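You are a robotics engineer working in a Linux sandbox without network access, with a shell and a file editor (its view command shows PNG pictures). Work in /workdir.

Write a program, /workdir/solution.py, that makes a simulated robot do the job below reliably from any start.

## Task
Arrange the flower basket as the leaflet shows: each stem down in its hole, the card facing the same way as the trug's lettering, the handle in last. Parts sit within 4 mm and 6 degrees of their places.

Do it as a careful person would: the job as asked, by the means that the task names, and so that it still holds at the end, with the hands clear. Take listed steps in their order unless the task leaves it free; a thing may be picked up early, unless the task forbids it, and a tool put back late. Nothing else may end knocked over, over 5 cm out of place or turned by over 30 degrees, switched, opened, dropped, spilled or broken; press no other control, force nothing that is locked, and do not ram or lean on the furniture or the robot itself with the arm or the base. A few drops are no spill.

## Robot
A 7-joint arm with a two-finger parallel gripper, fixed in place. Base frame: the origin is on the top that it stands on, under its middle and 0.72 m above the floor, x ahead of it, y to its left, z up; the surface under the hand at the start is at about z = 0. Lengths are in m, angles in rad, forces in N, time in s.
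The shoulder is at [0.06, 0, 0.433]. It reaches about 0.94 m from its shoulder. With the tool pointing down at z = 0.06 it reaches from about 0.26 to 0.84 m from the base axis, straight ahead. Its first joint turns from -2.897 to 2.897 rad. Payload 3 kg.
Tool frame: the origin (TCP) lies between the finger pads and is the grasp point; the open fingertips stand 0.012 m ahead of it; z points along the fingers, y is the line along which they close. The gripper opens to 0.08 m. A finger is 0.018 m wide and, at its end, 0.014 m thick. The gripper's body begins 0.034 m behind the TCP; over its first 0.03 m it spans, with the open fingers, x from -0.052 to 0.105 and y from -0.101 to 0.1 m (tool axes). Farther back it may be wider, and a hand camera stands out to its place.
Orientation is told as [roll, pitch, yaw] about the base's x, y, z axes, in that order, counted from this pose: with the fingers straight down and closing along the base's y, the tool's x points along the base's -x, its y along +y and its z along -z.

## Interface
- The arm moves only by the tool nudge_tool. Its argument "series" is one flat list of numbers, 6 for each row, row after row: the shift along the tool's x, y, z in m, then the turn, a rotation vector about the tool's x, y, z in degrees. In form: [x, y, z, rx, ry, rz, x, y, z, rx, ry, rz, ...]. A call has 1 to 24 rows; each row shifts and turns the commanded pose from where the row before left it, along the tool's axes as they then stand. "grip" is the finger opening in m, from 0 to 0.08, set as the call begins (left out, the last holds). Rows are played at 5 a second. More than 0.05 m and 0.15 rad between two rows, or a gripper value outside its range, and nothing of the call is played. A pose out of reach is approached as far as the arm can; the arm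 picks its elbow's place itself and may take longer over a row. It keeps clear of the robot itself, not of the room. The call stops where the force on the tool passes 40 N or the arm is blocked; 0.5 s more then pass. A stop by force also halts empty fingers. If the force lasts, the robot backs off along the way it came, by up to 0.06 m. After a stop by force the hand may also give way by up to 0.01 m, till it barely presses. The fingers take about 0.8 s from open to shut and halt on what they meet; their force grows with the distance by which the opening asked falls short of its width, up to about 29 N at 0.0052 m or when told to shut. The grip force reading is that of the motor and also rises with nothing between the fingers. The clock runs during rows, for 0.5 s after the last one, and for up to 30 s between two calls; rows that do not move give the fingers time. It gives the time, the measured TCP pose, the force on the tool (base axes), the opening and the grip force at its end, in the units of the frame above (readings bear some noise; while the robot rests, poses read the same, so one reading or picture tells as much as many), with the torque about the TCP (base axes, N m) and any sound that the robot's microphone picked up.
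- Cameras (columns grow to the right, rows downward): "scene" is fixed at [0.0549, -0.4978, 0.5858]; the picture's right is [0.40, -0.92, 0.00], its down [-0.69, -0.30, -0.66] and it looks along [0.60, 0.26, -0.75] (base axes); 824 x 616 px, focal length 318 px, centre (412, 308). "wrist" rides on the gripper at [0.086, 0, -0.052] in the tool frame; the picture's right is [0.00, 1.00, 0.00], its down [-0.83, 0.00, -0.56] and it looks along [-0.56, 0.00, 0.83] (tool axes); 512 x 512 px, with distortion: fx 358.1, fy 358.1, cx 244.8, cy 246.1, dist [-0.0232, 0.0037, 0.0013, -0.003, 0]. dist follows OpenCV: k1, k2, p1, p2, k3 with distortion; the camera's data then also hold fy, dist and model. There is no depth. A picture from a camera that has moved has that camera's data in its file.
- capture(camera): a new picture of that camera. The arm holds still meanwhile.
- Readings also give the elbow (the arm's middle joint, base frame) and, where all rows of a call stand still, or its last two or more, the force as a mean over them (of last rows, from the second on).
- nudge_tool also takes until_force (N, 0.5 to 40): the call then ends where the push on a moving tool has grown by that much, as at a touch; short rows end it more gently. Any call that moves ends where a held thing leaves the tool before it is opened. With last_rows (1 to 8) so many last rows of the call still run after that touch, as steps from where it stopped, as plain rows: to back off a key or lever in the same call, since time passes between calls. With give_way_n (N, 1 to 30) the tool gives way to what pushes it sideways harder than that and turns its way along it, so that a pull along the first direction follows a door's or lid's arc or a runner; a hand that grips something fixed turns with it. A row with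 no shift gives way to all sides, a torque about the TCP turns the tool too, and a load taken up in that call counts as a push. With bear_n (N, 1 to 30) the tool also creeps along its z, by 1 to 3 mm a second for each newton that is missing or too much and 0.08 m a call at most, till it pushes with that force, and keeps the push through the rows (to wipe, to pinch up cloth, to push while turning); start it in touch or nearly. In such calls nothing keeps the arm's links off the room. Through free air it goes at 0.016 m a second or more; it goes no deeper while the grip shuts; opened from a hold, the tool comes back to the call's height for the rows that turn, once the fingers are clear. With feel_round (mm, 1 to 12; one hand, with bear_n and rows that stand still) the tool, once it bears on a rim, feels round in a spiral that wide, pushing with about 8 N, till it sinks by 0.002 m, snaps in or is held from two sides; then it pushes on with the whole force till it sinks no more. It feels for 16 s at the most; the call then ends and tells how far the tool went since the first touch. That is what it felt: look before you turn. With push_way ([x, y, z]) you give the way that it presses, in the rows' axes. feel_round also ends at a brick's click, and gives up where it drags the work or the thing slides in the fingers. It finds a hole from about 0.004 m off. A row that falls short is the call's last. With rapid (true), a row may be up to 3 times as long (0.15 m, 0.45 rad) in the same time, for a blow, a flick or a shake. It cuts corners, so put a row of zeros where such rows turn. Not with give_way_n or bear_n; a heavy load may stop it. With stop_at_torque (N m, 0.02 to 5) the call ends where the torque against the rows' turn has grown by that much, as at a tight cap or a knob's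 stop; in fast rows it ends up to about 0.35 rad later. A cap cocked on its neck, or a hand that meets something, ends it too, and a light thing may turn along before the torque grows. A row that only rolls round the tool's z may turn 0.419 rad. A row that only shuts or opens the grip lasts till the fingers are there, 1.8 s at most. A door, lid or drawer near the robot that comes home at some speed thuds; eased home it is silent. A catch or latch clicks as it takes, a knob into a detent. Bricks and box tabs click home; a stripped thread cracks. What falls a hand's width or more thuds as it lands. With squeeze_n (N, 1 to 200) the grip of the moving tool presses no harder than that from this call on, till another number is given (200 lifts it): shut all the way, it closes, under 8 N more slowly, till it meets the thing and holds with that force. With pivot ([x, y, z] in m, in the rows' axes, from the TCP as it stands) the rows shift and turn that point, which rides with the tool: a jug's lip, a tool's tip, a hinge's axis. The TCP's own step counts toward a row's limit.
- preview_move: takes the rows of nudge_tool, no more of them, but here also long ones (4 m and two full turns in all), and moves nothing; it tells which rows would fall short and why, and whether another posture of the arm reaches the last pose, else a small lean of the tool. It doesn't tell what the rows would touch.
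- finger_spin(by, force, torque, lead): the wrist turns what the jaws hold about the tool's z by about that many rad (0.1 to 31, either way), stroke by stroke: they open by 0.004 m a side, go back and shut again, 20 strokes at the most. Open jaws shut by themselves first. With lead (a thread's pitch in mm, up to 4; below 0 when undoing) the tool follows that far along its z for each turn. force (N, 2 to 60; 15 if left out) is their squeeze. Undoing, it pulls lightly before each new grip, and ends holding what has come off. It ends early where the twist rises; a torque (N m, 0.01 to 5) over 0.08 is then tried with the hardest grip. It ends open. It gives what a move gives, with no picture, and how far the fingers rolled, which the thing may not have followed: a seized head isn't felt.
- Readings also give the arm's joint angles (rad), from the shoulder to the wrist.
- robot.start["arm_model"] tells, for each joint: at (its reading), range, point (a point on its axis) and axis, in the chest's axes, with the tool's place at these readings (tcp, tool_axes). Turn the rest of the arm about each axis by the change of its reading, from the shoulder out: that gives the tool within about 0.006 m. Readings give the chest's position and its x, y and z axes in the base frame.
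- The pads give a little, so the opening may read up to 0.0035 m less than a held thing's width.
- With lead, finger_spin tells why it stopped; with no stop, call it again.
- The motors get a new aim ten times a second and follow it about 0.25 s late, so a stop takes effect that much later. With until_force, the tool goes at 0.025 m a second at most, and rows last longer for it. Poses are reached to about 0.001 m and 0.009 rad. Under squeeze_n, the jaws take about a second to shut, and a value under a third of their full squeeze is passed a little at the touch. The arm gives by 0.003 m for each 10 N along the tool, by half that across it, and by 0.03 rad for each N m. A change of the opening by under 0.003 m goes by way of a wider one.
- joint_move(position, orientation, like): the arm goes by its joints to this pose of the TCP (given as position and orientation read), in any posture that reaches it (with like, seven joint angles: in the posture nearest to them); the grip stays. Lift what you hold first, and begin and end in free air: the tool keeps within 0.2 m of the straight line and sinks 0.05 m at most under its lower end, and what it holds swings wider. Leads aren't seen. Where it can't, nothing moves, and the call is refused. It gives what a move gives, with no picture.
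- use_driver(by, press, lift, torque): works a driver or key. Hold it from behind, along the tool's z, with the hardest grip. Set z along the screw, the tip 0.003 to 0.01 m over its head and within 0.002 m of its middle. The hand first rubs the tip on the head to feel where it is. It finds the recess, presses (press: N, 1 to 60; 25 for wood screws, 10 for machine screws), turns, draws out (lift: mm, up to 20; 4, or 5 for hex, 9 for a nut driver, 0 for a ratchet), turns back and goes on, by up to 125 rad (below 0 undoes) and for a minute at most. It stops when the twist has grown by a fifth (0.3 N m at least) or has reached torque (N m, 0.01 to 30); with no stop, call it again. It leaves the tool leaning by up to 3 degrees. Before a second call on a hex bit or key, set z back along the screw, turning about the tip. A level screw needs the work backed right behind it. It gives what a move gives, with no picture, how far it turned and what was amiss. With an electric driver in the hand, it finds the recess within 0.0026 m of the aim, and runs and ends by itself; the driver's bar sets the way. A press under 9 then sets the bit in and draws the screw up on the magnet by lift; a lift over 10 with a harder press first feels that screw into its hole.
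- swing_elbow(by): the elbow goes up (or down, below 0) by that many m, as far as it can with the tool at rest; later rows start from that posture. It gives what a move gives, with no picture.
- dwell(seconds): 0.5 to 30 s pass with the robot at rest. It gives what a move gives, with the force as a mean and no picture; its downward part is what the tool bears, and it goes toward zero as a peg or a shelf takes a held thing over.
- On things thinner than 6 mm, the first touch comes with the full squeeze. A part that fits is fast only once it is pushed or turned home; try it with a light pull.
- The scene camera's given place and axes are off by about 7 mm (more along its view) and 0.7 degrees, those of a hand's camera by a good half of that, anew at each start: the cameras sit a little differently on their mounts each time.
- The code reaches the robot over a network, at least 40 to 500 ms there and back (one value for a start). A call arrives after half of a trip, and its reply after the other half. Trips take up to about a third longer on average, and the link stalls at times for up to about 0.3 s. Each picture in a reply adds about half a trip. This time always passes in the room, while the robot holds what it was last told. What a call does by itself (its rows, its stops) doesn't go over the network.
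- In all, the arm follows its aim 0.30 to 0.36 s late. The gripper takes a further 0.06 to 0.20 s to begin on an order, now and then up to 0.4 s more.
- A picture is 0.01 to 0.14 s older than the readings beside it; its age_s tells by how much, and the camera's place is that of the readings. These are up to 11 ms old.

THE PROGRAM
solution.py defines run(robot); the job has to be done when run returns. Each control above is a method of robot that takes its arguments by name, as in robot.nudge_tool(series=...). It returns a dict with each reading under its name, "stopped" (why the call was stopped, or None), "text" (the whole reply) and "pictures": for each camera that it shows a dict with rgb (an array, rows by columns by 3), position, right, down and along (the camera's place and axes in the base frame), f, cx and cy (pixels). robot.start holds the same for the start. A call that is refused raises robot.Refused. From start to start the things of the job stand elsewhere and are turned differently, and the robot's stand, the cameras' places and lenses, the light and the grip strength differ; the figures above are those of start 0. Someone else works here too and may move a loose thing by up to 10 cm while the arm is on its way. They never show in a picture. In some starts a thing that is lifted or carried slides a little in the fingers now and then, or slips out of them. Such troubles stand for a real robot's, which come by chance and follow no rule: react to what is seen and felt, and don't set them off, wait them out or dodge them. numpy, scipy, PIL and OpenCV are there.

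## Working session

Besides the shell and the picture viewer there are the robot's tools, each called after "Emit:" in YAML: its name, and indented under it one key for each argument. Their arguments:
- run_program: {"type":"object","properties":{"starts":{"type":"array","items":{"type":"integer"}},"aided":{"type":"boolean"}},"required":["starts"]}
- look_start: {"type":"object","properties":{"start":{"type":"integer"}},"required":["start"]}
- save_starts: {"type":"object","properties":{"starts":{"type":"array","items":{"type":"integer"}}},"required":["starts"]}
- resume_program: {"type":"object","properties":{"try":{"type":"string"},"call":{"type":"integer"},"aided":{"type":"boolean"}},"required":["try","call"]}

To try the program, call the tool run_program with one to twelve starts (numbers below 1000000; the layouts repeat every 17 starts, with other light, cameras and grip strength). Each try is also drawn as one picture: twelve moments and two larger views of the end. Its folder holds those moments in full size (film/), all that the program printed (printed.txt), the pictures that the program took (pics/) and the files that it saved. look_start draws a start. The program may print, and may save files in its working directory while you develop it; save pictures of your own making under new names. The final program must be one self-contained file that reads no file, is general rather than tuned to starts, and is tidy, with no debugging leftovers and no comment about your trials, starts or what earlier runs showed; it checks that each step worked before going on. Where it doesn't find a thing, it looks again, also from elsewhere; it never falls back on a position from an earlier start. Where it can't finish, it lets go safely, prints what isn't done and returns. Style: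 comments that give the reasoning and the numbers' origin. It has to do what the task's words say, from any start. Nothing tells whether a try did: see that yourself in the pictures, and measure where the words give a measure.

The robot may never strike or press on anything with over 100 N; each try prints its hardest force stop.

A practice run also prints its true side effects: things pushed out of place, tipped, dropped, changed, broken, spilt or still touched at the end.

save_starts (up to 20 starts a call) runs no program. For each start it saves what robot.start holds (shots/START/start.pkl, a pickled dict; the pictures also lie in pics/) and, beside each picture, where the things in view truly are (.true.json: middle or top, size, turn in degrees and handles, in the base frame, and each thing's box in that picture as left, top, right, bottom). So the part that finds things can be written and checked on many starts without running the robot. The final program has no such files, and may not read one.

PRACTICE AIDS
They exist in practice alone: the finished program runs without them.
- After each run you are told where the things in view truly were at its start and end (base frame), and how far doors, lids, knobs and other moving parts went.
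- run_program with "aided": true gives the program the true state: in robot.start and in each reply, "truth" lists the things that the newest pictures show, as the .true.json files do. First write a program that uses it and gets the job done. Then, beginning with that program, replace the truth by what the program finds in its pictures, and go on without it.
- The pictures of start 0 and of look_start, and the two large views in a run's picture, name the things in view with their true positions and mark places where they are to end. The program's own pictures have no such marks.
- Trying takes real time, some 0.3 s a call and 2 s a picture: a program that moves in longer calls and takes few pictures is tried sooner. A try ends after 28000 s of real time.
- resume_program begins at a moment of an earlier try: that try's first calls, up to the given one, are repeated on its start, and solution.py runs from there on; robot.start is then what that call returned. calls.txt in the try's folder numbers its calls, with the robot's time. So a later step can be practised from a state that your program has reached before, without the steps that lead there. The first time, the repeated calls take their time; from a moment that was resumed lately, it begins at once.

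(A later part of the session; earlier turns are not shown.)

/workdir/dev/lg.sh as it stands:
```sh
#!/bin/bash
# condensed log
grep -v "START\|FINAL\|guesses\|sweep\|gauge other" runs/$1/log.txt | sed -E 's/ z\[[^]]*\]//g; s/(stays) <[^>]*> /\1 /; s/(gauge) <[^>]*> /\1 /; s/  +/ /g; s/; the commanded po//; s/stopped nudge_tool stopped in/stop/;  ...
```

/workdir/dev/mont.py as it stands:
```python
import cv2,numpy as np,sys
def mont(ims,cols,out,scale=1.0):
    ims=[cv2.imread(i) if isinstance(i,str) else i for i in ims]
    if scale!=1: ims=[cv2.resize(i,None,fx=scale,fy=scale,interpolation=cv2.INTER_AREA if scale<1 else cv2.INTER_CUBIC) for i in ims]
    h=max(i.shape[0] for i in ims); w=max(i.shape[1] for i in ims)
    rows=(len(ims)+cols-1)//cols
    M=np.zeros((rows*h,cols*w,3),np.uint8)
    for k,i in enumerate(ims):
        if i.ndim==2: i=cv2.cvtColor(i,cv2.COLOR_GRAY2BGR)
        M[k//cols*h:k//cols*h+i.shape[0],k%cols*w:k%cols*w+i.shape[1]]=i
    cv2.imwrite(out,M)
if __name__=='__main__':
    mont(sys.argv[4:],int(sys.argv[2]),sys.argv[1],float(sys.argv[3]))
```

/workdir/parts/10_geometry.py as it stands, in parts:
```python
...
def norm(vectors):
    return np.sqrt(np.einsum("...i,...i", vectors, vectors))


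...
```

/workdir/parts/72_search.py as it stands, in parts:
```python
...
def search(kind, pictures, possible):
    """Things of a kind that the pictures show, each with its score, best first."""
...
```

View /workdir/tmp/m.png

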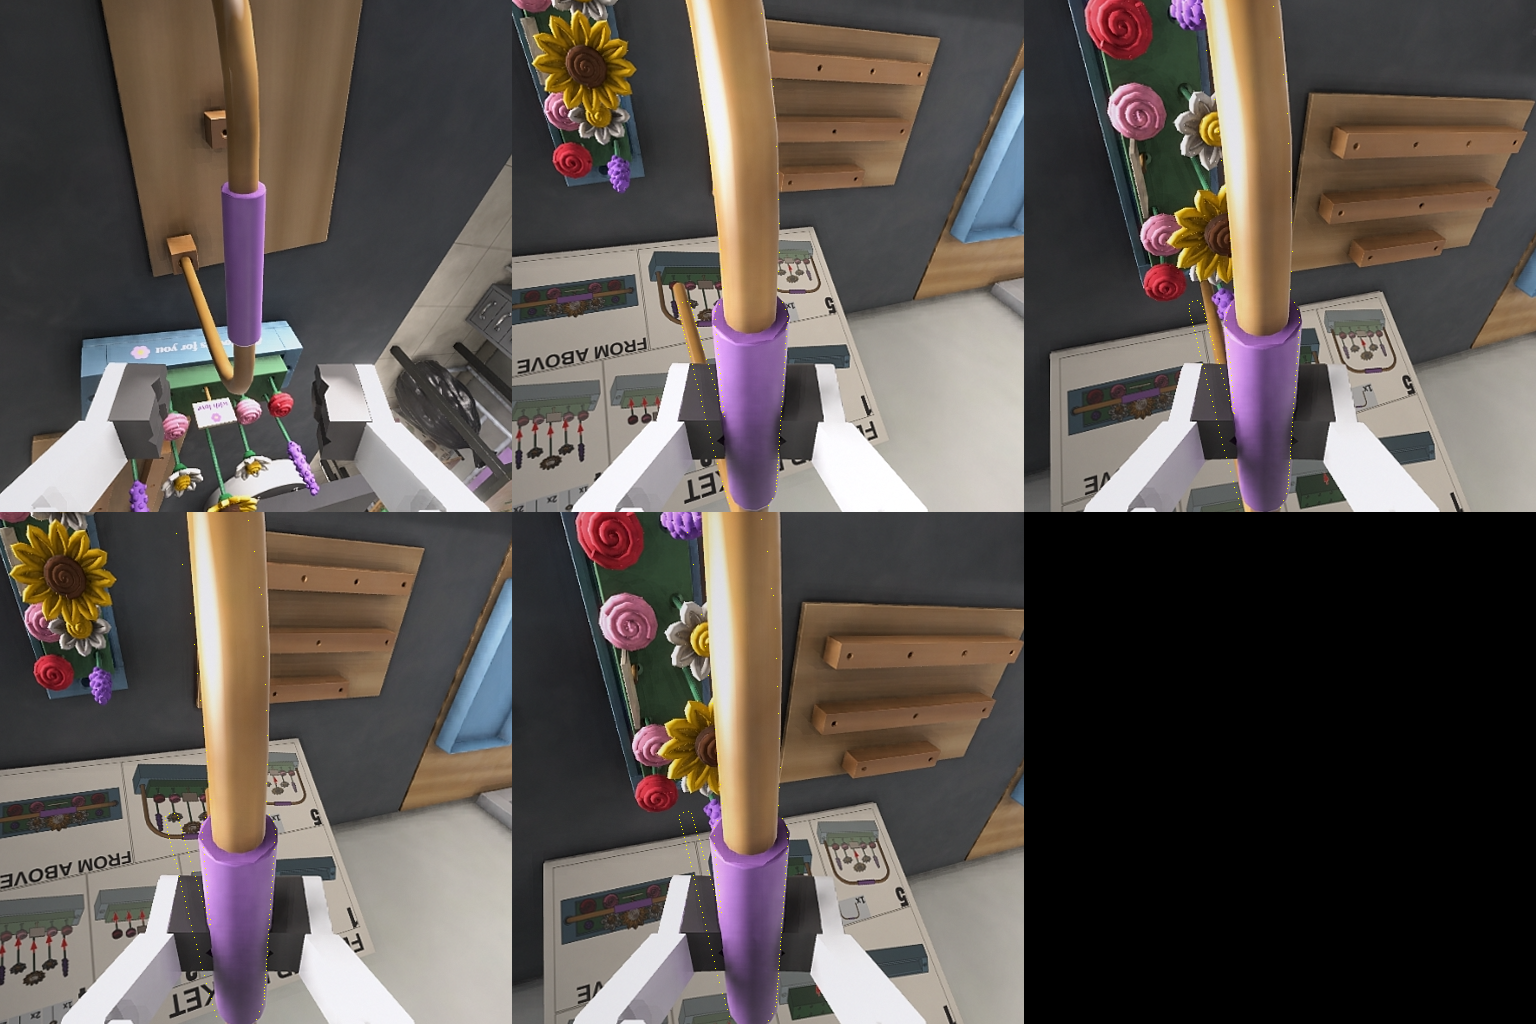

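```bash
cd /workdir; ls runs/014_start25 | head -20; sed -n '125,134p' runs/014_start25/calls.txt | cut -c1-330; grep -h REFUSED runs/01[34]*/log.txt | sed -E 's/.*REFUSED joint_move //; s/\{.*//' | sort | uniq -c; awk '/^\[12[0-9]\||^\[13[0-9]\|/' runs/014_start25/log.txt | cut -c1-330
```

```text
calls.txt
end.pkl
film
film.png
log.txt
pics
printed.txt
solution.py
world.pkl
125 273.3 s nudge_tool
126 275.1 s nudge_tool
127 276.4 s nudge_tool
128 279.1 s nudge_tool
129 280.8 s nudge_tool
130 286.0 s nudge_tool
131 288.6 s nudge_tool
132 290.2 s nudge_tool
133 295.0 s nudge_tool
134 296.5 s nudge_tool
     23 it found no way there; nothing moved
     41 it found no way there; nothing moved 
[120|261|78] stays <trug [0.355 0.256 0.025] z[-0.  0.  1.] err[-0.3 -0.1  0. ] dtilt0 dyaw-0.2> <trug [0.355 0.256 0.025] z[0. 0. 1.] err[-0.2 -0.1  0. ] dtilt0 dyaw-0.3> 2 0.887 0.851 0.00033
[120|261|78] stays <brick [0.355 0.256 0.041] z[0. 0. 1.] err[0.8 0.9 0. ] dtilt0 dyaw-0.3> <brick [0.354 0.255 0.041] z[-0.  0.  1.] err[0.3 0.4 0. ] dtilt0 dyaw-0.2> 2 0.886 0.565 0.000894
[120|261|79] stays <brick [0.354 0.255 0.041] z[-0.  0.  1.] err[0.3 0.4 0. ] dtilt0 dyaw-0.2> <brick [0.354 0.255 0.041] z[-0.  0.  1.] err[0.2 0.4 0. ] dtilt0 dyaw-0.2> 2 0.874 0.565 0.000118
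[120|261|80] PLAN card in hole 3 of the front row 0.422 <card [ 0.423 -0.086  0.045] z[-0.    0.01  1.  ] err[-1.6 -0.7 -0. ] dtilt-2 dyaw-1.1> 9/w40/z66/o58
[124|270|82] stays <card [ 0.423 -0.086  0.045] z[-0.    0.01  1.  ] err[-1.6 -0.7 -0. ] dtilt-2 dyaw-1.1> <card [ 0.423 -0.086  0.045] z[-0.01  0.01  1.  ] err[-1.6 -0.6 -0.1] dtilt-1 dyaw-0.7> 1 0.57 0.798 0.000307
[126|275|82] reached <card [ 0.423 -0.086  0.045] z[-0.01  0.01  1.  ] err[-1.6 -0.6 -0.1] dtilt-1 dyaw-0.7> [-0.2  0.5 -0.5] [-0.2  0.4 -0.6]
[127|276|82] gripped 0.0396 0.04
[131|286|85] REFUSED joint_move it found no way there; nothing moved {'position': array([0.36 , 0.253, 0.194]), 'orientation': array([-0.   , -0.157,  0.117]), 'like': array([ 1.968,  0.24 , -1.063,  2.785,  0.643,  0.16 ,  0.181])}
[134|290|88] REFUSED joint_move it found no way there; nothing moved {'position': array([0.36 , 0.253, 0.194]), 'orientation': array([-0.   , -0.157,  0.117]), 'like': array([ 1.968,  0.24 , -1.063,  2.785,  0.643,  0.16 ,  0.181])}
[137|296|90] REFUSED joint_move it found no way there; nothing moved {'position': array([0.36 , 0.253, 0.194]), 'orientation': array([-0.   , -0.157,  0.117]), 'like': array([ 1.968,  0.24 , -1.063,  2.785,  0.643,  0.16 ,  0.181])}
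[139|302|90] MISHAP the arm found no way
[139|302|90] MISHAP there is no room to set the card down as it is held
[139|302|90] MISHAP there is no room to set the card down as it is held
[139|302|90] MISHAP there is no room to set the card down as it is held
[139|302|90] MISHAP there is no room to set the card down as it is held
[139|302|90] MISHAP there is no room to set the card down as it is held
[139|302|90] MISHAP there is no room to set the card down as it is held
[139|302|90] MISHAP there is no room to set the card down as it is held
[139|302|90] MISHAP there is no room to set the card down as it is held
[139|302|90] MISHAP there is no room to set the card down as it is held
[139|302|90] Traceback (most recent call last):
```

```bash
cd /workdir; for f in runs/01[0-4]*/log.txt; do grep -h REFUSED $f | sed -E "s/\|[0-9|]*\] REFUSED joint_move it found no way there; nothing moved//; s/array|[{}()']|position:|orientation:|like://g; s/ +/ /g; s/ ,/,/g" | awk -v f=$(basename $(dirname $f)) '{k=$0; sub(/^\[[0-9]+/,"",k); if(k!=p) print f,$0; p=k}' ; done | cut -c1-150; grep -c "POSTURE" runs/014*/log.txt | tr '\n' ' '; cat runs/014*/calls.txt | grep -c joint_move
```

```text
014_start17 [241 position: [ 0.043, -0.45, 0.219], orientation: [-0., -0.96, 0.524], like: [-1.94, 0.478, 0.088, 2.073, 0.577, 1.408, -2.716]
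014_start17 [245 position: [ 0.011, -0.478, 0.441], orientation: [-0.134, -0.5, 0.604], like: [-0.857, -0.076, -0.962, 2.092, 0.373, 1.398, -2.5 ]
014_start17 [321 position: [ 0.115, -0.334, 0.256], orientation: [-0., -1.134, 1.309], like: [-1.624, 0.383, 0.06, 2.17, 0.232, 1.702, -2.976]
014_start17 [353 position: [ 0.043, -0.516, 0.093], orientation: [ 0.191, -0., 3.142], like: [-1.619, 0.608, 0.013, 2.373, 0.01, -0.03, 1.524]
014_start21 [202 position: [ 0.393, -0.338, 0.076], orientation: [ 0., 0., -0.524], like: [-0.962, 0.599, 0.106, 2.38, -0.349, 0.175, -0.006]
014_start21 [242 position: [ 0.398, -0.064, 0.218], orientation: [ 0.014, -0.96, -1.059], like: [ 1.121, -0.084, -1.029, 2.912, -1.812, 0.936, -3.479]
014_start23 [206 position: [-0.162, -0.124, 0.89 ], orientation: [ 0.37, -0.753, 2.041], like: [ 2.059, -1.262, 0.318, 1.718, 0.505, 1.769, 0.437]
014_start23 [435 position: [ 0.004, -0.008, 0.944], orientation: [-1.406, -0.046, -1.565], like: [ 2.757, -1.515, -0.07, 2.115, 0.411, 1.208, -1.822]
014_start23 [472 position: [0.9, 0.156, 0.258], orientation: [ 0.508, 0.37, -2.562], like: [ 0.311, 1.021, -0.153, 1.106, -0.46, 0.572, -3.027]
014_start23 [536 position: [ 0.222, -0.4, 0.298], orientation: [ 0.408, -0.304, -2.259], like: [-1.125, 0.015, 0.106, 2.417, 2.596, -0.258, -1.468]
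014_start23 [540 position: [ 0.226, -0.461, 0.374], orientation: [ 0.599, 0.127, -2.419], like: [-1.315, -0.222, 0.1, 2.607, 1.007, 0.388, 0.366]
014_start23 [544 position: [ 0.165, -0.482, 0.406], orientation: [ 0.319, -0.725, -1.721], like: [-0.982, -0.283, -0.367, 2.792, 0.106, -0.164, 0.11 ]
014_start23 [581 position: [0.655, 0.546, 0.21 ], orientation: [ 0.067, -0.201, -0.599], like: [ 0.81, 1.094, -0.06, 0.949, -0.155, 1.001, 1.454]
014_start23 [622 position: [-0.025, 0.017, 0.876], orientation: [-0.2, -0.679, -2.419], like: [-2.376, -1.258, -0.03, 1.813, -0.258, 1.899, -0.077]
014_start23 [772 position: [0.539, 0.678, 0.273], orientation: [ 0.35, 0.149, -1.617], like: [ 0.704, 1.033, 0.501, 1.048, -0.815, 0.931, -3.288]
014_start23 [775 position: [0.536, 0.652, 0.208], orientation: [ 0.057, 0.049, -0.611], like: [0.922, 1.157, 0.016, 0.817, 0.041, 1.112, 1.524]
014_start23 [779 position: [0.505, 0.712, 0.245], orientation: [ 0.55, 0.339, -2.018], like: [ 1.193, 1.079, -0.181, 0.993, -0.546, 0.832, -2.714]
014_start23 [825 position: [0.009, 0.331, 0.896], orientation: [-0.835, -0.292, -2.743], like: [ 2.548, -0.941, -0.367, 1.849, -0.273, 1.3, -1.277]
014_start23 [934 position: [0.817, 0.262, 0.259], orientation: [-0.214, -0.177, 2.344], like: [ 0.294, 0.982, -0.016, 1.026, 0.31, 1.043, -2.184]
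014_start23 [972 position: [0.64, 0.552, 0.21 ], orientation: [-0.182, 0.074, 2.388], like: [ 0.784, 0.989, -0.021, 1.159, -0.066, 0.809, -1.579]
014_start23 [1035 position: [0.14, 0.041, 0.707], orientation: [-0.347, 0.047, 2.672], like: [ 1.756, -1.495, -0.045, 2.244, -0.336, 2.109, -1.148]
014_start23 [1045 position: [-0.017, -0.226, 0.866], orientation: [-0.784, -0.186, -2.431], like: [ 1.837, -1.425, 0.023, 1.465, 0.621, 2.295, -1.317]
014_start23 [1067 position: [ 0.338, -0.246, 0.695], orientation: [ 0.133, -0.737, -1.554], like: [-1.338, -1.041, 0.47, 2.387, 0.141, 1.029, 0.538]
014_start24 [296 position: [0.436, 0.075, 0.29 ], orientation: [-0.013, -1.134, 0.797], like: [ 0.146, -0.26, -0.184, 2.941, 2.082, 0.822, -2.738]
014_start25 [131 position: [0.36, 0.253, 0.194], orientation: [-0., -0.157, 0.117], like: [ 1.968, 0.24, -1.063, 2.785, 0.643, 0.16, 0.181]
014_start26 [86 position: [0.396, 0.068, 0.138], orientation: [-0., -0.067, -2.298], like: [ 1.102, 0.326, -0.673, 2.776, 0.808, 0.244, 1.949]
014_start26 [88 position: [0.396, 0.006, 0.169], orientation: [-0., -0.067, -2.298], like: [ 1.253, 0.196, -1.064, 2.86, 0.507, 0.272, 1.997]
014_start28 [190 position: [0.476, 0.05, 0.247], orientation: [ 0., -0.785, 3.142], like: [ 0.062, 0.375, 0.029, 2.069, 0.056, 1.482, -3.075]
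014_start28 [535 position: [-0.012, -0.183, 0.445], orientation: [-0.296, 0.679, -0.808], like: [-0.502, -1.247, -0.561, 2.818, -0.792, 2.213, -0.052]
014_start28 [547 position: [0.031, 0.282, 0.781], orientation: [-0.16, -0.063, 2.593], like: [ 1.61, -0.713, 0.046, 1.821, -0.013, 1.867, -0.945]
014_start28 [638 position: [-0.325, 0.199, 0.367], orientation: [-0.449, 0.227, 0.231], like: [ 0.925, 1.286, 1.763, 2.366, -0.759, 1.332, -3.335]
014_start28 [820 position: [ 0.005, -0.226, 0.649], orientation: [0.257, 0.481, 2.644], like: [ 2.413, -1.446, 0.276, 2.311, 0.943, 2.64, 0.558]
014_start28 [1156 position: [0.124, 0.014, 0.7 ], orientation: [ 0.249, 0.322, -2.523], like: [ 2.548, -1.307, 0.043, 2.138, -0.335, 2.638, -1.436]
014_start28 [1168 position: [0.011, 0.089, 0.721], orientation: [0.098, 0.066, 2.11 ], like: [ 1.529, -1.101, 0.072, 2.064, 0.149, 2.28, -0.458]
014_start28 [1675 position: [0.816, 0.089, 0.409], orientation: [ 0.761, -0.097, -2.316], like: [ 0.397, 0.542, -0.218, 1.526, -0.773, 0.839, -3.314]
014_start28 [1678 position: [ 0.7, -0.05, 0.393], orientation: [ 0.066, -0.199, -0.6 ], like: [-0.081, 0.219, 0.011, 1.945, -0.065, 0.773, 0.566]
014_start28 [1828 position: [-0.288, 0.214, 0.336], orientation: [ 0.161, 0.392, -2.665], like: [-1.924, -1.283, -1.354, 2.266, -1.084, 1.95, -0.052]
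014_start35 [175 position: [ 0.372, -0.01, 0.193], orientation: [ 0., -0.157, 0.682], like: [ 0.369, 0.234, -0.688, 2.619, -2.285, -0.372, 1.352]
runs/014_start17/log.txt:1 runs/014_start19/log.txt:1 runs/014_start20/log.txt:0 runs/014_start21/log.txt:19 runs/014_start22/log.txt:0 runs/014_start23/log.txt:25 runs/014_start24/log.txt:3 runs/014_start25/log.txt:1 runs/014_start26/log.txt:0 runs/014_start27/log.txt:2 runs/014_start28/log.txt:35 runs/014_start35/log.txt:1 715
```

```bash
cd /workdir; cat > dev/t_stays.py <<'E'
import re,glob,numpy as np,collections
R=collections.defaultdict(list); Q=collections.defaultdict(list)
for f in sorted(glob.glob('/workdir/runs/01[34]*/log.txt')):
    if 'start21' in f or 'start23' in f: tag='*'
    else: tag=''
    for l in open(f):
        m=re.search(r'\[(\d+)\|.*?\] stays <([a-z ]+) \[([^\]]*)\] z\[[^\]]*\]( err\[([^\]]*)\]| FALSE\?)?[^>]*> <[^>]*> (\d+) ([\d.e-]+) ([\d.e-]+) ([\d.e-]+)',l)
        if m:
            e=np.linalg.norm([float(x) for x in m.group(5).split()]) if m.group(5) else 99
            z=float(m.group(3).split()[2])
            R[m.group(2),e>8].append((float(m.group(7)),float(m.group(8)),int(m.group(6)),f.split('/')[-2][2:].replace('start','')+':'+m.group(1)))
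        m=re.search(r'\[(\d+)\|.*?\] present <([a-z ]+) \[([^\]]*)\] z\[[^\]]*\]( err\[([^\]]*)\]| FALSE\?)?[^>]*> (\d+) (\d+) ([\d.e-]+)',l)
        if m and int(m.group(6))>=int(m.group(7))/2:
            e=np.linalg.norm([float(x) for x in m.group(5).split()]) if m.group(5) else 99
            Q[m.group(2),e>8].append((float(m.group(8)),f.split('/')[-2][2:].replace('start','')+':'+m.group(1)))
for k in sorted(R):
    v=sorted(x for x in R[k] if x[1]>=0.15)
    print(k,len(v),' '.join('%.2f/%.1f/%d(%s)'%x for x in (v[::-1][:5] if k[1] else v[:5])))
print()
for k in sorted(Q):
    v=sorted(Q[k]); print(k,len(v),' '.join('%.2f(%s)'%x for x in (v[::-1][:5] if k[1] else v[:6])))
E
python3 dev/t_stays.py
```

```text
('brick', np.False_) 187 0.07/0.3/2(4_28:1632) 0.15/0.6/2(4_21:929) 0.19/0.4/2(4_21:1014) 0.23/0.4/1(4_28:1619) 0.24/0.6/2(4_21:830)
('brick', True) 10 0.27/0.5/3(4_23:679) 0.26/0.7/2(4_23:493) 0.24/0.5/3(4_23:895) 0.23/0.5/3(4_23:177) 0.16/0.7/3(4_23:1086)
('card', np.False_) 51 0.06/0.6/2(4_28:1096) 0.20/0.7/2(4_21:730) 0.30/0.8/2(4_21:741) 0.39/0.7/2(4_28:426) 0.49/0.8/1(4_21:142)
('card', np.True_) 4 0.44/0.8/2(4_21:929) 0.40/0.6/2(4_23:338) 0.03/0.6/4(4_28:1657) 0.00/0.8/3(4_23:177)
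('daisy', np.False_) 50 0.18/1.0/2(3_0:121) 0.28/1.0/2(3_2:112) 0.36/1.0/2(3_10:77) 0.59/1.0/2(3_2:33) 0.60/1.0/2(3_7:59)
('daisy', True) 0 
('flower board', np.False_) 24 0.69/0.9/2(4_24:377) 0.80/1.0/2(4_24:362) 0.81/1.0/2(3_7:142) 0.82/1.0/2(3_7:158) 0.83/1.0/2(3_7:150)
('handle', np.False_) 18 0.43/1.0/2(4_27:105) 0.49/1.0/2(4_27:133) 0.51/1.0/2(3_2:15) 0.52/1.0/2(4_27:129) 0.52/1.0/2(4_27:137)
('handle', np.True_) 2 0.11/1.0/2(4_17:550) 0.11/1.0/2(4_17:565)
('handle board', np.False_) 21 0.53/1.0/2(3_2:15) 0.68/1.0/2(3_2:33) 0.89/1.0/3(4_35:224) 0.90/0.9/2(4_27:117) 0.96/1.0/3(4_35:185)
('lavender', np.False_) 36 0.48/0.8/1(3_10:27) 0.49/0.8/2(4_24:440) 0.51/0.8/4(4_28:1657) 0.55/0.8/1(4_21:697) 0.55/0.8/2(4_24:377)
('lavender', True) 0 
('pink rose', np.False_) 65 0.19/1.0/1(3_7:153) 0.21/1.0/1(3_7:145) 0.44/0.8/3(4_23:177) 0.47/1.0/2(3_7:142) 0.47/1.0/2(3_7:150)
('pink rose', True) 3 0.00/1.0/2(3_7:92) 0.00/1.0/1(4_28:171) 0.00/1.0/1(3_7:87)
('red rose', np.False_) 55 0.21/1.0/2(3_11:402) 0.30/1.0/1(3_9:86) 0.39/1.0/2(3_9:59) 0.48/1.0/1(4_21:484) 0.51/1.0/2(3_11:96)
('red rose', True) 2 0.04/0.7/4(4_28:1657) 0.00/1.0/1(4_21:474)
('sunflower', np.False_) 39 0.39/1.0/1(4_28:421) 0.57/1.0/1(4_28:1051) 0.68/1.0/1(4_28:1581) 0.73/1.0/2(4_23:338) 0.73/1.0/1(4_17:391)
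('sunflower', True) 0 
('trug', np.False_) 174 0.00/0.4/2(4_28:1591) 0.00/0.5/2(4_28:1061) 0.05/0.6/2(4_28:1079) 0.08/0.3/2(4_28:1607) 0.13/0.8/2(4_21:229)
('trug', np.True_) 2 0.00/1.0/3(4_23:177) 0.00/0.6/1(4_23:169)

('brick', np.False_) 16 0.23(4_17:487) 0.25(4_17:536) 0.27(4_21:830) 0.32(4_21:929) 0.55(4_21:719) 0.61(4_17:428)
('brick', np.True_) 5 1.00(4_23:493) 0.92(4_23:679) 0.91(4_23:895) 0.88(4_23:177) 0.85(4_23:1086)
('card', np.False_) 4 0.06(4_28:1096) 0.16(4_28:426) 0.60(4_21:741) 0.65(4_21:730)
('card', np.True_) 2 0.11(4_28:1657) 0.00(4_23:177)
('daisy', np.False_) 38 0.49(4_21:730) 0.53(4_28:1074) 0.55(4_17:387) 0.56(4_28:1096) 0.57(4_28:1602) 0.57(4_21:730)
('daisy', np.True_) 7 0.73(4_21:1014) 0.64(4_21:929) 0.58(4_28:1657) 0.51(4_21:1014) 0.39(4_28:1657)
('handle', np.True_) 2 0.54(4_17:550) 0.53(4_17:565)
('lavender', np.False_) 11 0.39(4_17:472) 0.51(4_17:565) 0.57(4_17:565) 0.65(4_17:472) 0.75(4_17:465) 0.76(4_17:440)
('lavender', np.True_) 9 0.88(4_21:929) 0.87(4_21:830) 0.86(4_21:929) 0.81(4_21:741) 0.70(4_21:730)
('pink rose', np.False_) 48 0.30(4_28:865) 0.30(4_28:734) 0.34(4_28:1395) 0.35(4_28:865) 0.36(4_28:734) 0.41(4_28:1395)
('pink rose', np.True_) 8 0.64(4_21:1014) 0.50(4_21:1107) 0.47(4_21:1014) 0.35(4_23:177) 0.27(4_28:1657)
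('red rose', np.False_) 35 0.59(4_28:734) 0.59(4_28:865) 0.61(4_28:1395) 0.69(4_28:1096) 0.73(4_17:262) 0.73(4_28:1395)
('red rose', np.True_) 10 0.76(4_21:929) 0.59(4_21:730) 0.59(4_21:830) 0.57(4_21:1014) 0.54(4_21:929)
('sunflower', np.False_) 7 0.25(4_21:730) 0.28(4_28:1619) 0.41(4_21:733) 0.49(4_17:565) 0.67(4_17:414) 0.79(4_17:472)
('sunflower', True) 2 0.24(4_28:1657) 0.00(4_28:1091)
```

```bash
cd /workdir; dev/lg.sh 014_start23 165 | awk -F'[[|]' '$2>=120' | grep -v "stem end\|REFUSED\|POSTURE" | head -75
```

```text
[120|273|90] stays <trug [ 0.387 -0.035 0.025] err[-0.5 -0.9 0. ] dtilt0 dyaw0.4> 2 0.958 0.661 0.000266
[120|273|90] stays <brick [ 0.388 -0.035 0.041] err[-0.9 -0.3 0. ] dtilt0 dyaw-179.6> 2 0.994 0.558 0.000437
[121|275|90] above <card [ 0.377 -0.023 0.111] err[-0.6 -0. 1.5] dtilt-1 dyaw-0.6>
[122|278|90] stop row 9: touchs [-1.3, 0.2, 0.7]
[122|278|90] felt <card [ 0.378 -0.023 0.107] err[-1.3 -0.2 1.9] dtilt-1 dyaw-1.6> [-0.1 -0.2] depth 0.127 of 0.028 [-1.3 0.2 0.7]
[125|281|90] above <card [ 0.376 -0.021 0.11 ] err[-1.2 0.7 1.7] dtilt-1 dyaw-0.6>
[127|286|90] stop row 12: touch [0.5, -0.1, -0.1]
[127|286|90] felt <card [ 0.376 -0.022 0.081] err[-1.3 0.2 1.6] dtilt-1 dyaw-0.6> [2.3 0.4] depth 26.4 of 0.028 [ 0.5 -0.1 -0.1]
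[137|305|92] stays <trug [ 0.387 -0.035 0.025] err[-0.8 -0.6 0. ] dtilt0 dyaw0.4> 2 0.93 0.686 0.000449
[137|305|93] stays <brick [ 0.388 -0.035 0.041] err[ 0.2 -0.2 0. ] dtilt0 dyaw-179.6> 2 0.885 0.559 0.000463
[137|305|93] stays <card [ 0.377 -0.023 0.079] err[ 0.1 -1.2 -0.2] dtilt-0 dyaw-0.6> 2 0.588 0.808 0.000942
[137|305|95] PLAN pink rose in hole 2 of the front row 1.67 <pink rose [0.458 0.155 0.025] err[-0.3 -0.1 1.6] dtilt-1> -75/w4/z34/o20
[140|312|95] stays <pink rose [0.458 0.155 0.025] err[ 0.2 -0.2 1.6] dtilt-1> 1 0.649 1 0.00059
[142|317|95] reached <pink rose [0.458 0.155 0.025] err[ 0.2 -0.2 1.6] dtilt-1> [ 0. -0.8 -0. ] [ 0.1 -0.2 0.4]
[143|319|95] gripped 0.0012 0.004
[147|329|96] gauge <pink rose [0.326 0.085 0.203] err[ 0.3 1.1 -0.2] dtilt0> [-0. -0.1 0. ] [0.1 0. 0.4] 0.0012
[149|332|97] stays <trug [ 0.387 -0.035 0.025] err[-1. -0.6 0. ] dtilt0 dyaw0.3> 2 0.879 0.771 0.000405
[149|332|97] stays <brick [ 0.388 -0.035 0.041] err[ 0.1 -0.3 0. ] dtilt0 dyaw-179.7> 2 0.957 0.693 0.000216
[154|339|97] above <pink rose [0.407 0.003 0.111] err[ 0.4 2. -0.1] dtilt-1>
[155|342|97] stop row 10: touch [-0.4, 1.0, 0.1]
[155|342|97] felt <pink rose [0.408 0.003 0.104] err[ 0.4 1.9 -0. ] dtilt-1> [0.4 0.7] depth 2.05 of 0.014 [-0.4 1. 0.1]
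[161|348|97] above <pink rose [0.407 0.006 0.11 ] err[ 0.4 2. -0. ] dtilt-1>
[163|353|97] felt <pink rose [0.408 0.006 0.093] err[-0.1 2. -0.2] dtilt-1> [-3. 0.6] depth 13.2 of 0.014 [ 0.1 -0.2 -0.2]
[169|365|98] stays <trug [ 0.387 -0.035 0.025] err[ -3. -22.6 0. ] dtilt0 dyaw-4.7> 1 0 0.633 2e-06
[169|365|98] MISHAP the trug is no longer where it was
[177|377|101] stays <trug [ 0.387 -0.035 0.025] err[ -3. -22.6 0. ] dtilt0 dyaw-4.7> 3 0.00189 0.971 4.29e-05
[177|377|101] follow <trug [ 0.393 -0.008 0.025] err[ 2.8 4.2 -0. ] dtilt0 dyaw0.2> <trug [ 0.389 -0.012 0.025] err[-1. -0.2 0. ] dtilt0 dyaw-0.4> 0.593
[177|377|101] stays <brick [ 0.39 -0.012 0.041] err[ 0.1 -2.4 -15. ] dtilt-9 dyaw-179.2> 3 0.233 0.454 0.000642
[177|377|101] present <brick [ 0.39 -0.013 0.041] err[ 0.1 -2.8 -15. ] dtilt-9 dyaw-179.4> 43 16 0.877
[177|377|101] stays <sunflower [0.556 0.029 0.015] err[-0.4 -0.2 0.4] dtilt-0> 3 0.806 1 0.000425
[177|377|102] stays <pink rose [0.34 0.056 0.015] err[-0.9 -1.1 0.1] dtilt0> 3 0.443 0.797 0.000579
[177|377|102] stays <card [ 0.378 -0.002 0.079] err[ -0.9 -9.6 -13.2] dtilt-9 dyaw-1.4> 3 0 0.787 9.21e-06
[177|377|102] present <card [ 0.378 -0.002 0.079] err[ -0.9 -9.6 -13.2] dtilt-9 dyaw-1.4> 36 12 0.00479
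[177|377|102] present <pink rose [0.407 0.027 0.078] FALSE? dtilt-90> 61 24 0.355
[181|389|104] settle <card [ 0.162 -0.038 0.052] FALSE? dtilt-6 dyaw177.6> 2 0.259 0.153 [-0.14 -0.14 -0.1 -0.14]
[183|394|106] settle <card [ 0.561 -0.13 0.088] FALSE? dtilt81 dyaw120.3> 2 0.24 0.07 [-0.18]
[189|406|109] settle <card [-0.045 0.258 0.015] FALSE? dtilt91 dyaw-122.6> 2 0.0285 0 [-0.29]
[203|440|113] settle <card [-0.17 -0.078 0.004] FALSE? dtilt61 dyaw44.2> 2 0.0607 0.0909 [-0.29 -0.2 ]
[217|477|122] settle <card [ 0.121 -0.237 0.045] FALSE? dtilt-10 dyaw-79.2> 2 0.0844 0 [-0.23 -0.15 -0.15]
[233|509|129] settle <card [ 0.063 -0.357 0.056] FALSE? dtilt0 dyaw-176.1> 2 0.302 0.176 [-0.21 -0.06 -0.25 -0.11]
[235|512|130] settle <card [ 0.103 -0.388 0.084] FALSE? dtilt87 dyaw-175.4> 2 0.0509 0.0101 [-0.28]
[238|520|132] settle <card [ 0.048 -0.405 0.046] FALSE? dtilt68 dyaw-53.5> 2 0.056 0.00508 [-0.28]
[238|520|132] settle <card [ 0.019 -0.453 0.029] FALSE? dtilt76 dyaw-50.0> 2 0.0258 0 [-0.29]
[243|528|133] settle <card [ 0.032 -0.531 0.028] FALSE? dtilt80 dyaw-66.0> 2 0.116 0.0905 [-0.29 -0.19]
[268|582|143] settle <card [0.651 0.591 0.023] FALSE? dtilt82 dyaw68.3> 2 0.354 0.0657 [-0.16 -0.21]
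[272|590|145] settle <card [ 0.181 -0.065 0.074] FALSE? dtilt79 dyaw177.3> 2 0.312 0.196 [-0.06 -0.04 -0.04]
[281|612|148] settle <card [ 0.121 -0.237 0.045] FALSE? dtilt-10 dyaw134.4> 2 0.0663 0 [-0.29 0.09 0.09]
[333|732|173] settle <card [ 0.503 -0.203 0.06 ] FALSE? dtilt75 dyaw-97.4> 2 0.623 0.462 [0.23]
[333|732|173] PLAN card in hole 3 of the front row inf None None
[333|732|173] PLAN card in hole 3 of the front row inf None None
[333|732|173] PLAN card in its block inf None None
[333|732|173] PLAN card in its block inf None None
[333|732|174] MISHAP the card is out of the hand's reach
[338|741|175] stays <sunflower [0.556 0.029 0.015] err[0.3 0.3 0.3] dtilt-0> 2 0.728 0.958 0.0019
[338|741|175] stays <card [ 0.504 -0.203 0.06 ] FALSE? dtilt75 dyaw-97.7> 2 0.395 0.623 0.000703
[346|756|178] settle <card [0.739 0.254 0.066] FALSE? dtilt72 dyaw-28.2> 2 0.138 0.0251 [-0.25]
[349|760|178] settle <card [0.727 0.236 0.076] FALSE? dtilt71 dyaw-29.8> 2 0.139 0.0102 [-0.26]
[349|760|178] settle <card [0.775 0.282 0.043] FALSE? dtilt92 dyaw-111.6> 2 0.275 0.0804 [-0.29 -0.16]
[351|764|179] settle <card [0.774 0.291 0.016] FALSE? dtilt94 dyaw-110.4> 2 0.243 0.126 [-0.19 -0.15 -0.13]
[354|768|180] settle <card [0.813 0.394 0.006] FALSE? dtilt78 dyaw-34.1> 2 0.33 0.0763 [-0.26 -0.16 -0.16]
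[371|799|187] settle <card [ 0.121 -0.237 0.045] FALSE? dtilt-10 dyaw-137.5> 2 0.0663 0 [-0.26 0.04 -0.17 0.09 0.09]
[377|812|189] settle <card [ 0.121 -0.237 0.045] FALSE? dtilt-10 dyaw-134.1> 2 0.0663 0 [-0.1 0.01 0. 0.09]
[382|824|191] settle <card [ 0.121 -0.237 0.045] FALSE? dtilt-10 dyaw-130.6> 2 0.0663 0 [-0.25 -0.03 -0.17 0.09]
[382|824|191] settle <card [0.64 0.6 0.023] FALSE? dtilt66 dyaw-164.1> 2 0.211 0.0558 [-0.2]
[387|834|193] settle <card [0.645 0.571 0.012] FALSE? dtilt83 dyaw171.8> 2 0.36 0.181 [-0.19 -0.11 -0.05]
[418|896|203] settle <card [0.056 0.235 0.016] FALSE? dtilt92 dyaw-45.6> 2 0.0622 0.0101 [-0.28]
[421|903|205] settle <card [0.01 0.207 0.003] FALSE? dtilt85 dyaw32.8> 2 0.21 0.0964 [-0.25 -0.16 -0.19]
[425|911|206] settle <card [0.517 0.501 0.11 ] FALSE? dtilt75 dyaw-101.4> 2 0.0252 0 [-0.29]
[480|1035|225] settle <card [ 0.121 -0.237 0.045] FALSE? dtilt-10 dyaw-93.5> 2 0.12 0.0873 [-0.26 -0.07 -0.06]
[485|1046|227] settle <card [ 0.121 -0.237 0.045] FALSE? dtilt-10 dyaw-91.3> 2 0.0663 0 [-0.29 0.09 0.09]
[488|1053|229] settle <card [0.759 0.043 0.027] FALSE? dtilt82 dyaw157.5> 2 0.433 0.212 [0.05]
[488|1053|229] MISHAP no card was found
[493|1061|230] stays <trug [ 0.39 -0.012 0.025] err[-0.5 -0.1 0. ] dtilt0 dyaw-0.3> 2 0.848 0.843 0.000783
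[493|1061|231] stays <brick [ 0.391 -0.013 0.041] err[ 0.7 -2.8 -15. ] dtilt-9 dyaw-179.2> 2 0.262 0.747 0.000361
[493|1061|231] present <brick [ 0.391 -0.013 0.041] err[ 0.6 -2.7 -15. ] dtilt-9 dyaw-179.3> 31 16 1
```

```bash
cd /workdir; dev/lg.sh 014_start21 150 | grep "PLAN\|MISHAP\|LAY\|Trace\|felt\|stop \|SOUND\|no grip" | sed -E 's/<([a-z ]+) \[[^]]*\]/<\1/; s/in hole /h/; s/ of the//' | cut -c1-125 | head -80; tail -3 runs/014_start21/log.txt | cut -c1-200;  tail -3 runs/014_start23/log.txt | cut -c1-200
```

```text
[108|249|81] PLAN brick in the trug 0.442 <brick err[-0.1 0. -0. ] dtilt0 dyaw-179.6> 0/w54/z54/o80
[130|318|83] felt <brick err[ 0.5 -0.6 -0.2] dtilt0 dyaw179.9> [-0.8 -0.7] depth 38.2 of 0.038 [ 1. 0.1 -1. ]
[137|333|87] PLAN card h3 front row 0.0902 <card err[-0.7 -2.7 -0.1] dtilt1 dyaw1.7> 9/w40/z66/o58
[159|381|89] stop row 10: touch [-0.6, -0.5, 1.5]
[159|381|89] felt <card err[-1.7 -1.2 1.9] dtilt-2 dyaw-0.1> [-1. 0.3] depth 0.0635 of 0.028 [-0.6 -0.5 1.5]
[167|397|89] stop row 13: touch [0.8, -0.3, 1.5]
[167|397|89] felt <card err[-1.2 -0.4 1.7] dtilt-0 dyaw0.5> [ 2.3 -0.4] depth 26.2 of 0.028 [ 0.8 -0.3 1.5]
[174|410|92] PLAN pink rose h2 front row inf None None
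[174|410|93] LAY ANEW <pink rose err[-0.4 -0.4 0. ] dtilt-0> rim/w18/z63/o34R 2.24
[180|426|93] no grip 0.0002
[182|430|93] MISHAP the fingers did not get the pink rose
[192|455|100] PLAN pink rose h2 front row inf None None
[192|455|101] LAY ANEW <pink rose err[-0.8 -0.3 -2.2] dtilt3> 90/w4/z34/o21 2.7
[215|521|112] PLAN pink rose h2 front row 0.593 <pink rose err[-1.1 -0.4 0. ] dtilt-1> 55/w30/z63/o46
[256|622|123] felt <pink rose err[-0.4 0.1 0.2] dtilt-1> [0.8 0.2] depth 26.8 of 0.028 [ 1.1 -0.8 1.1]
[261|632|124] PLAN pink rose h4 front row inf None None
[261|632|125] LAY ANEW <pink rose err[-0.5 -0.7 0.1] dtilt-1> rim/w18/z63/o34R 2.92
[268|650|126] no grip 0.0002
[270|654|126] MISHAP the fingers did not get the pink rose
[278|672|132] PLAN pink rose h4 front row inf None None
[278|672|133] LAY ANEW <pink rose err[-0.4 -1.3 0.4] dtilt-1> rim/w18/z63/o34R 3.24
[286|694|134] stop row 1: the held thing left the toolse is now the measured one [0.9, 0.5, 0.3]
[286|694|134] no grip 0.0001
[288|698|134] MISHAP the fingers did not get the pink rose
[300|725|141] PLAN pink rose h4 front row inf None None
[300|725|142] LAY ANEW <pink rose err[ 0.2 -0.8 1.3] dtilt-1> rim/w18/z63/o34R 3.83
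[307|743|143] stop row 1: the held thing left the toolse is now the measured one [0.0, 0.0, -0.4]
[307|743|143] no grip 0
[309|746|143] MISHAP the fingers did not get the pink rose
[317|765|148] PLAN pink rose h4 front row inf None None
[317|765|149] LAY ANEW <pink rose err[-0.3 -1. 1.5] dtilt-1> rim/w18/z63/o34R 4.13
[324|784|150] no grip 0.0001
[326|789|150] MISHAP the fingers did not get the pink rose
[335|809|155] PLAN pink rose h4 front row inf None None
[335|809|158] LAY ANEW <pink rose err[-0.6 -0.5 1. ] dtilt2> rim/w18/z63/o34R 2.88
[343|830|159] stop row 1: the held thing left the toolse is now the measured one [0.3, -0.1, 0.7]
[343|830|159] no grip 0
[345|834|159] MISHAP the fingers did not get the pink rose
[355|858|165] PLAN pink rose h4 front row inf None None
[355|858|166] LAY ANEW <pink rose err[ 0.5 -1. 1.1] dtilt-1> 94/w18/z63/o35R 11
[362|876|167] stop row 1: the force on the tool passed its limit at 40 N (the readings are from af [0.3, -1.0, 0.3]
[376|913|173] MISHAP the pink rose is not where it was put
[402|972|187] PLAN pink rose h4 front row inf None None
[402|972|188] LAY ANEW <pink rose err[-0.4 -1.1 0. ] dtilt-0> rim/w18/z63/o34R 7.48
[410|994|188] stop row 1: the held thing left the toolse is now the measured one [-0.3, 0.2, 0.7]
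[410|994|188] no grip 0.0001
[412|999|188] MISHAP the fingers did not get the pink rose
[421|1020|194] PLAN pink rose h4 front row inf None None
[421|1020|196] LAY ANEW <pink rose err[-0.3 -1.4 -0. ] dtilt0> rim/w18/z63/o34R 3.61
[435|1062|201] stop row 10: touch [0.0, 0.5, 2.4]
[442|1076|206] PLAN pink rose h4 front row 0.493 <pink rose err[ 0.1 -0.8 1.2] dtilt-1> 45/w30/z63/o46
[460|1120|208] stop row 11: touch [-0.6, 0.5, 0.7]
[460|1120|208] felt <pink rose err[-0.2 0.4 0.1] dtilt-2> [0.9 0.3] depth 1.94 of 0.028 [-0.6 0.5 0.7]
[465|1131|208] felt <pink rose err[-0.3 -0. -0.5] dtilt-2> [-2.3 0.3] depth 27.5 of 0.028 [ 2.2 -1.2 0.6]
[470|1140|212] PLAN red rose h1 front row 1.96 <red rose err[ 0.5 -2. -0.1] dtilt0> -90/w30/z63/o46
[474|1154|214] MISHAP the red rose is no longer where it was
[481|1170|221] PLAN red rose h1 front row 1.91 <red rose err[-0.6 -0.9 -0. ] dtilt0> -90/w30/z63/o46
[500|1220|226] stop row 9: touchs [-0.1, -0.7, 0.7]
[500|1220|226] felt <red rose err[-1.3 -0.2 2.8] dtilt0> [-0.3 -0.4] depth -0.818 of 0.021 [-0.1 -0.7 0.7]
[507|1230|226] stop row 4: touchs [0.9, 0.6, 0.6]
[507|1230|226] felt <red rose err[-1.3 0.3 3. ] dtilt-1> [ 2.8 -0.1] depth -3.02 of 0.021 [0.9 0.6 0.6]
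[512|1241|226] felt <red rose err[-1.7 0.6 3.5] dtilt0> [-2.9 -0.3] depth 21.5 of 0.021 [0. 0. 0.7]
[520|1258|229] PLAN red rose h5 front row inf None None
[520|1258|230] LAY ANEW <red rose err[-1.1 -0.2 -0.1] dtilt-0> 75/w4/z34/o21 2.11
[533|1297|235] stop row 8: touchs [0.9, 0.0, 0.3]
[540|1310|240] PLAN red rose h5 front row 0.676 <red rose err[-0.2 -1.4 0.2] dtilt-1> 35/w30/z63/o46
[558|1359|243] felt <red rose err[ 0.4 -0.8 -0.5] dtilt-1> [-0.3 -0.6] depth 20.5 of 0.021 [ 0.1 0.2 -1. ]
[563|1369|249] PLAN daisy h2 back row 0.994 <daisy err[-0.2 -0.8 0.2] dtilt0> 55/w40/z102/o56
[588|1438|253] felt <daisy err[-0.6 -1.3 1. ] dtilt-1> [-0.2 1.5] depth 27 of 0.028 [-0.3 0.3 3.4]
[593|1448|254] PLAN daisy h4 back row inf None None
[593|1448|256] LAY ANEW <daisy err[-0.5 -1.1 -0.2] dtilt-0> rim/w13/z102/o29R 2.11
[606|1488|262] stop row 10: touch [-0.3, -0.4, 0.0]
[613|1502|269] PLAN daisy h4 back row 0.245 <daisy err[-0.1 -0.5 0.9] dtilt-1> 35/w40/z102/o56
[631|1549|272] stop row 8: touchs [-0.8, -0.3, 1.2]
[631|1549|272] felt <daisy err[ 3.1 -1.6 1.5] dtilt-1> [-0.7 -0.4] depth -1.5 of 0.028 [-0.8 -0.3 1.2]
[639|1564|272] felt <daisy err[ 3. -0.8 1.2] dtilt-1> [3. 0.5] depth 26.8 of 0.028 [-1.3 1.2 3.8]
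[644|1573|277] PLAN sunflower h3 back row 1.02 <sunflower err[ 0.1 -2. -0.1] dtilt-0> 65/w54/z136/o70
[666|1631|281] felt <sunflower err[-0.8 -0. -0.2] dtilt0> [-1. 0.4] depth 27.2 of 0.028 [-0.2 -0.2 0. ]
[671|1641|304] PLAN lavender h1 back row 0.145 <lavender err[-0.1 -0.1 -0.5] dtilt-0> 0/w14/z118/o30
[687|1701|306] felt <lavender err[0.6 0.3 0.4] dtilt-1> [ 0.6 -0.6] depth 28 of 0.028 [-0.3 0.3 -0.1]
[1218|3053|2507] sweep [0.46  0.13  0.015] 67 67
[1218|3053|2582] sweep [ 0.34  -0.23   0.015] 50 50
[1218|3053|2662] sweep [0.31  0.04  0.015] 33 33
[1192|2573|10727] FINAL <lavender [0.727 0.152 0.08 ] z[0.01 0.01 1.  ] err[-0.3 -0.1 -0.5] dtilt-0>
[1192|2573|10727] FINAL <brick [ 0.39  -0.013  0.041] z[ 0. -0.  1.] err[  0.2  -2.9 -15. ] dtilt-9 dyaw-179.4>
[1192|2573|10727] cpu 1.07e+04
```

```bash
cd /workdir; dev/lg.sh 014_start21 175 | awk -F'[[|]' '$2>=687 && $2<=745' | grep -v "stem end\|POSTURE\|present" | head -32; grep -n "^\[36[0-9]|" runs/014_start21/log.txt | cut -c1-220; cd dev; python3 - <<'E'
from lib import *
fs=sorted(glob.glob('/workdir/runs/014_start21/pics/*_wrist.png'),key=lambda f:int(os.path.basename(f).split('_')[0]))
print(len(fs),[int(os.path.basename(f).split('_')[0]) for f in fs][40:140])
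E
```

```text
[687|1701|306] felt <lavender [ 0.519 -0.016 0.114] err[0.6 0.3 0.4] dtilt-1> [ 0.6 -0.6] depth 28 of 0.028 [-0.3 0.3 -0.1]
[692|1712|308] stays <trug [ 0.553 -0.09 0.025] err[-1.2 -1. 0. ] dtilt0 dyaw-0.1> 1 0.924 0.639 0.000509
[692|1712|308] stays <brick [ 0.553 -0.089 0.041] err[ 0.6 -0.1 -0. ] dtilt2 dyaw180.0> 1 0.845 0.453 0.000458
[692|1712|318] PLAN lavender in hole 5 of the back row 0.13 <lavender [0.336 0.203 0.08 ] err[-0.1 -2.3 -0.5] dtilt-1> 20/w14/z118/o30
[697|1732|319] stays <lavender [0.335 0.204 0.08 ] err[-0.7 -1.4 -0.5] dtilt-1> 1 0.548 0.824 0.00221
[699|1738|319] reached <lavender [0.335 0.204 0.08 ] err[-0.7 -1.4 -0.5] dtilt-1> [ 0.8 -0.1 -0.4] [-0.6 -0.1 0. ]
[700|1740|319] gripped 0.0087 0.014
[705|1751|321] gauge <lavender [ 0.683 -0.145 0.204] err[-0.8 0.5 -0.4] dtilt-0> [0.1 0.1 0.4] [-0.2 0.5 0.1] 0.0087
[707|1754|322] stays <trug [ 0.553 -0.09 0.025] err[-0.6 -0.6 -0. ] dtilt0 dyaw-0.0> 2 0.631 0.736 0.000804
[707|1754|322] stays <brick [ 0.553 -0.089 0.041] err[ 1.1 -0.2 -0.1] dtilt4 dyaw179.7> 2 0.407 0.288 0.00107
[712|1763|322] above <lavender [ 0.612 -0.143 0.147] err[-1.6 0.5 -0.9] dtilt-1>
[714|1770|322] felt <lavender [ 0.612 -0.145 0.114] err[-0.7 0.1 -0.1] dtilt-1> [ 0.4 -0.5] depth 28.4 of 0.028 [-1. -0.2 3. ]
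[719|1779|323] stays <trug [ 0.553 -0.09 0.025] err[-0.7 -0.7 -0. ] dtilt1 dyaw-0.1> 1 0.622 0.83 0.000151
[719|1779|323] stays <brick [ 0.553 -0.089 0.041] err[ 1. -0.4 -0.2] dtilt6 dyaw179.6> 1 0.281 0.627 0.00019
[730|1804|330] stays <trug [ 0.554 -0.09 0.025] err[-0.4 -0.6 -0. ] dtilt1 dyaw0.1> 4 0.822 0.718 0.000657
[730|1804|330] stays <brick [ 0.553 -0.089 0.041] err[ 1.1 -0.2 -0.2] dtilt7 dyaw179.6> 4 0.471 0.412 0.000502
[730|1804|331] stays <brick [ 0.553 -0.09 0.04 ] err[ 1. -1. -0.6] dtilt11 dyaw179.9> 2 0.482 0.406 0.00124
[730|1804|331] stays <card [ 0.539 -0.1 0.075] err[ 0.9 -1.5 -4.2] dtilt20 dyaw-0.3> 2 0.195 0.723 0.000733
[730|1804|343] PLAN sunflower in hole 3 of the back row 0.0208 <sunflower [ 0.566 -0.08 0.107] err[ 3.1 -1.3 -5.9] dtilt17> 0/w54/z136/o70
[734|1829|343] reached <sunflower [ 0.566 -0.08 0.107] err[ 3.1 -1.3 -5.9] dtilt17> [ 0.1 -0.7 -14. ] [ 0.5 -0.7 0.6]
[734|1829|343] no grip 0.0697
[736|1832|343] MISHAP the fingers did not get the sunflower
[741|1841|345] stays <trug [ 0.554 -0.09 0.025] err[-0.4 -1. -0. ] dtilt2 dyaw0.0> 2 0.667 0.918 0.000475
[741|1841|345] stays <brick [ 0.553 -0.09 0.039] err[ 1.5 -1. -1.8] dtilt20 dyaw179.6> 2 0.351 0.379 0.000827
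[741|1841|345] stays <card [ 0.539 -0.101 0.075] err[ 1. -1.6 -4.3] dtilt20 dyaw-0.5> 2 0.303 0.785 0.00101
[745|1852|349] settle <sunflower [ 0.544 -0.07 0.079] err[-18.9 8.6 -34. ] dtilt-3> 2 0.0627 0.102 [-0.21 -0.12 -0.13 -0.03]
234:[361|875|167] reached <pink rose [0.545 0.087 0.01 ] z[-0.33  0.91  0.24] err[ 0.3 -0.5  1.1] dtilt-1> [-0.2  0.3 -0.3] [0.4 0.5 0.2]
235:[362|876|167]   stopped nudge_tool stopped in row 1: the force on the tool passed its limit at 40 N (the readings are from af [0.3, -1.0, 0.3]
236:[362|876|167] gripped 0.0158 0.018
331 [186, 188, 209, 211, 214, 223, 225, 228, 231, 235, 254, 256, 260, 270, 272, 275, 277, 279, 282, 284, 291, 293, 306, 310, 319, 321, 324, 329, 338, 340, 342, 344, 347, 352, 360, 362, 365, 370, 378, 380, 384, 390, 398, 400, 402, 405, 410, 426, 428, 431, 433, 435, 437, 440, 442, 445, 448, 450, 452, 455, 460, 468, 471, 475, 481, 495, 497, 500, 507, 509, 526, 530, 533, 535, 537, 541, 549, 551, 578, 582, 596, 598, 602, 609, 613, 622, 628, 638, 641, 653, 659, 672, 674, 677, 684, 686, 706, 710, 718, 721]
```

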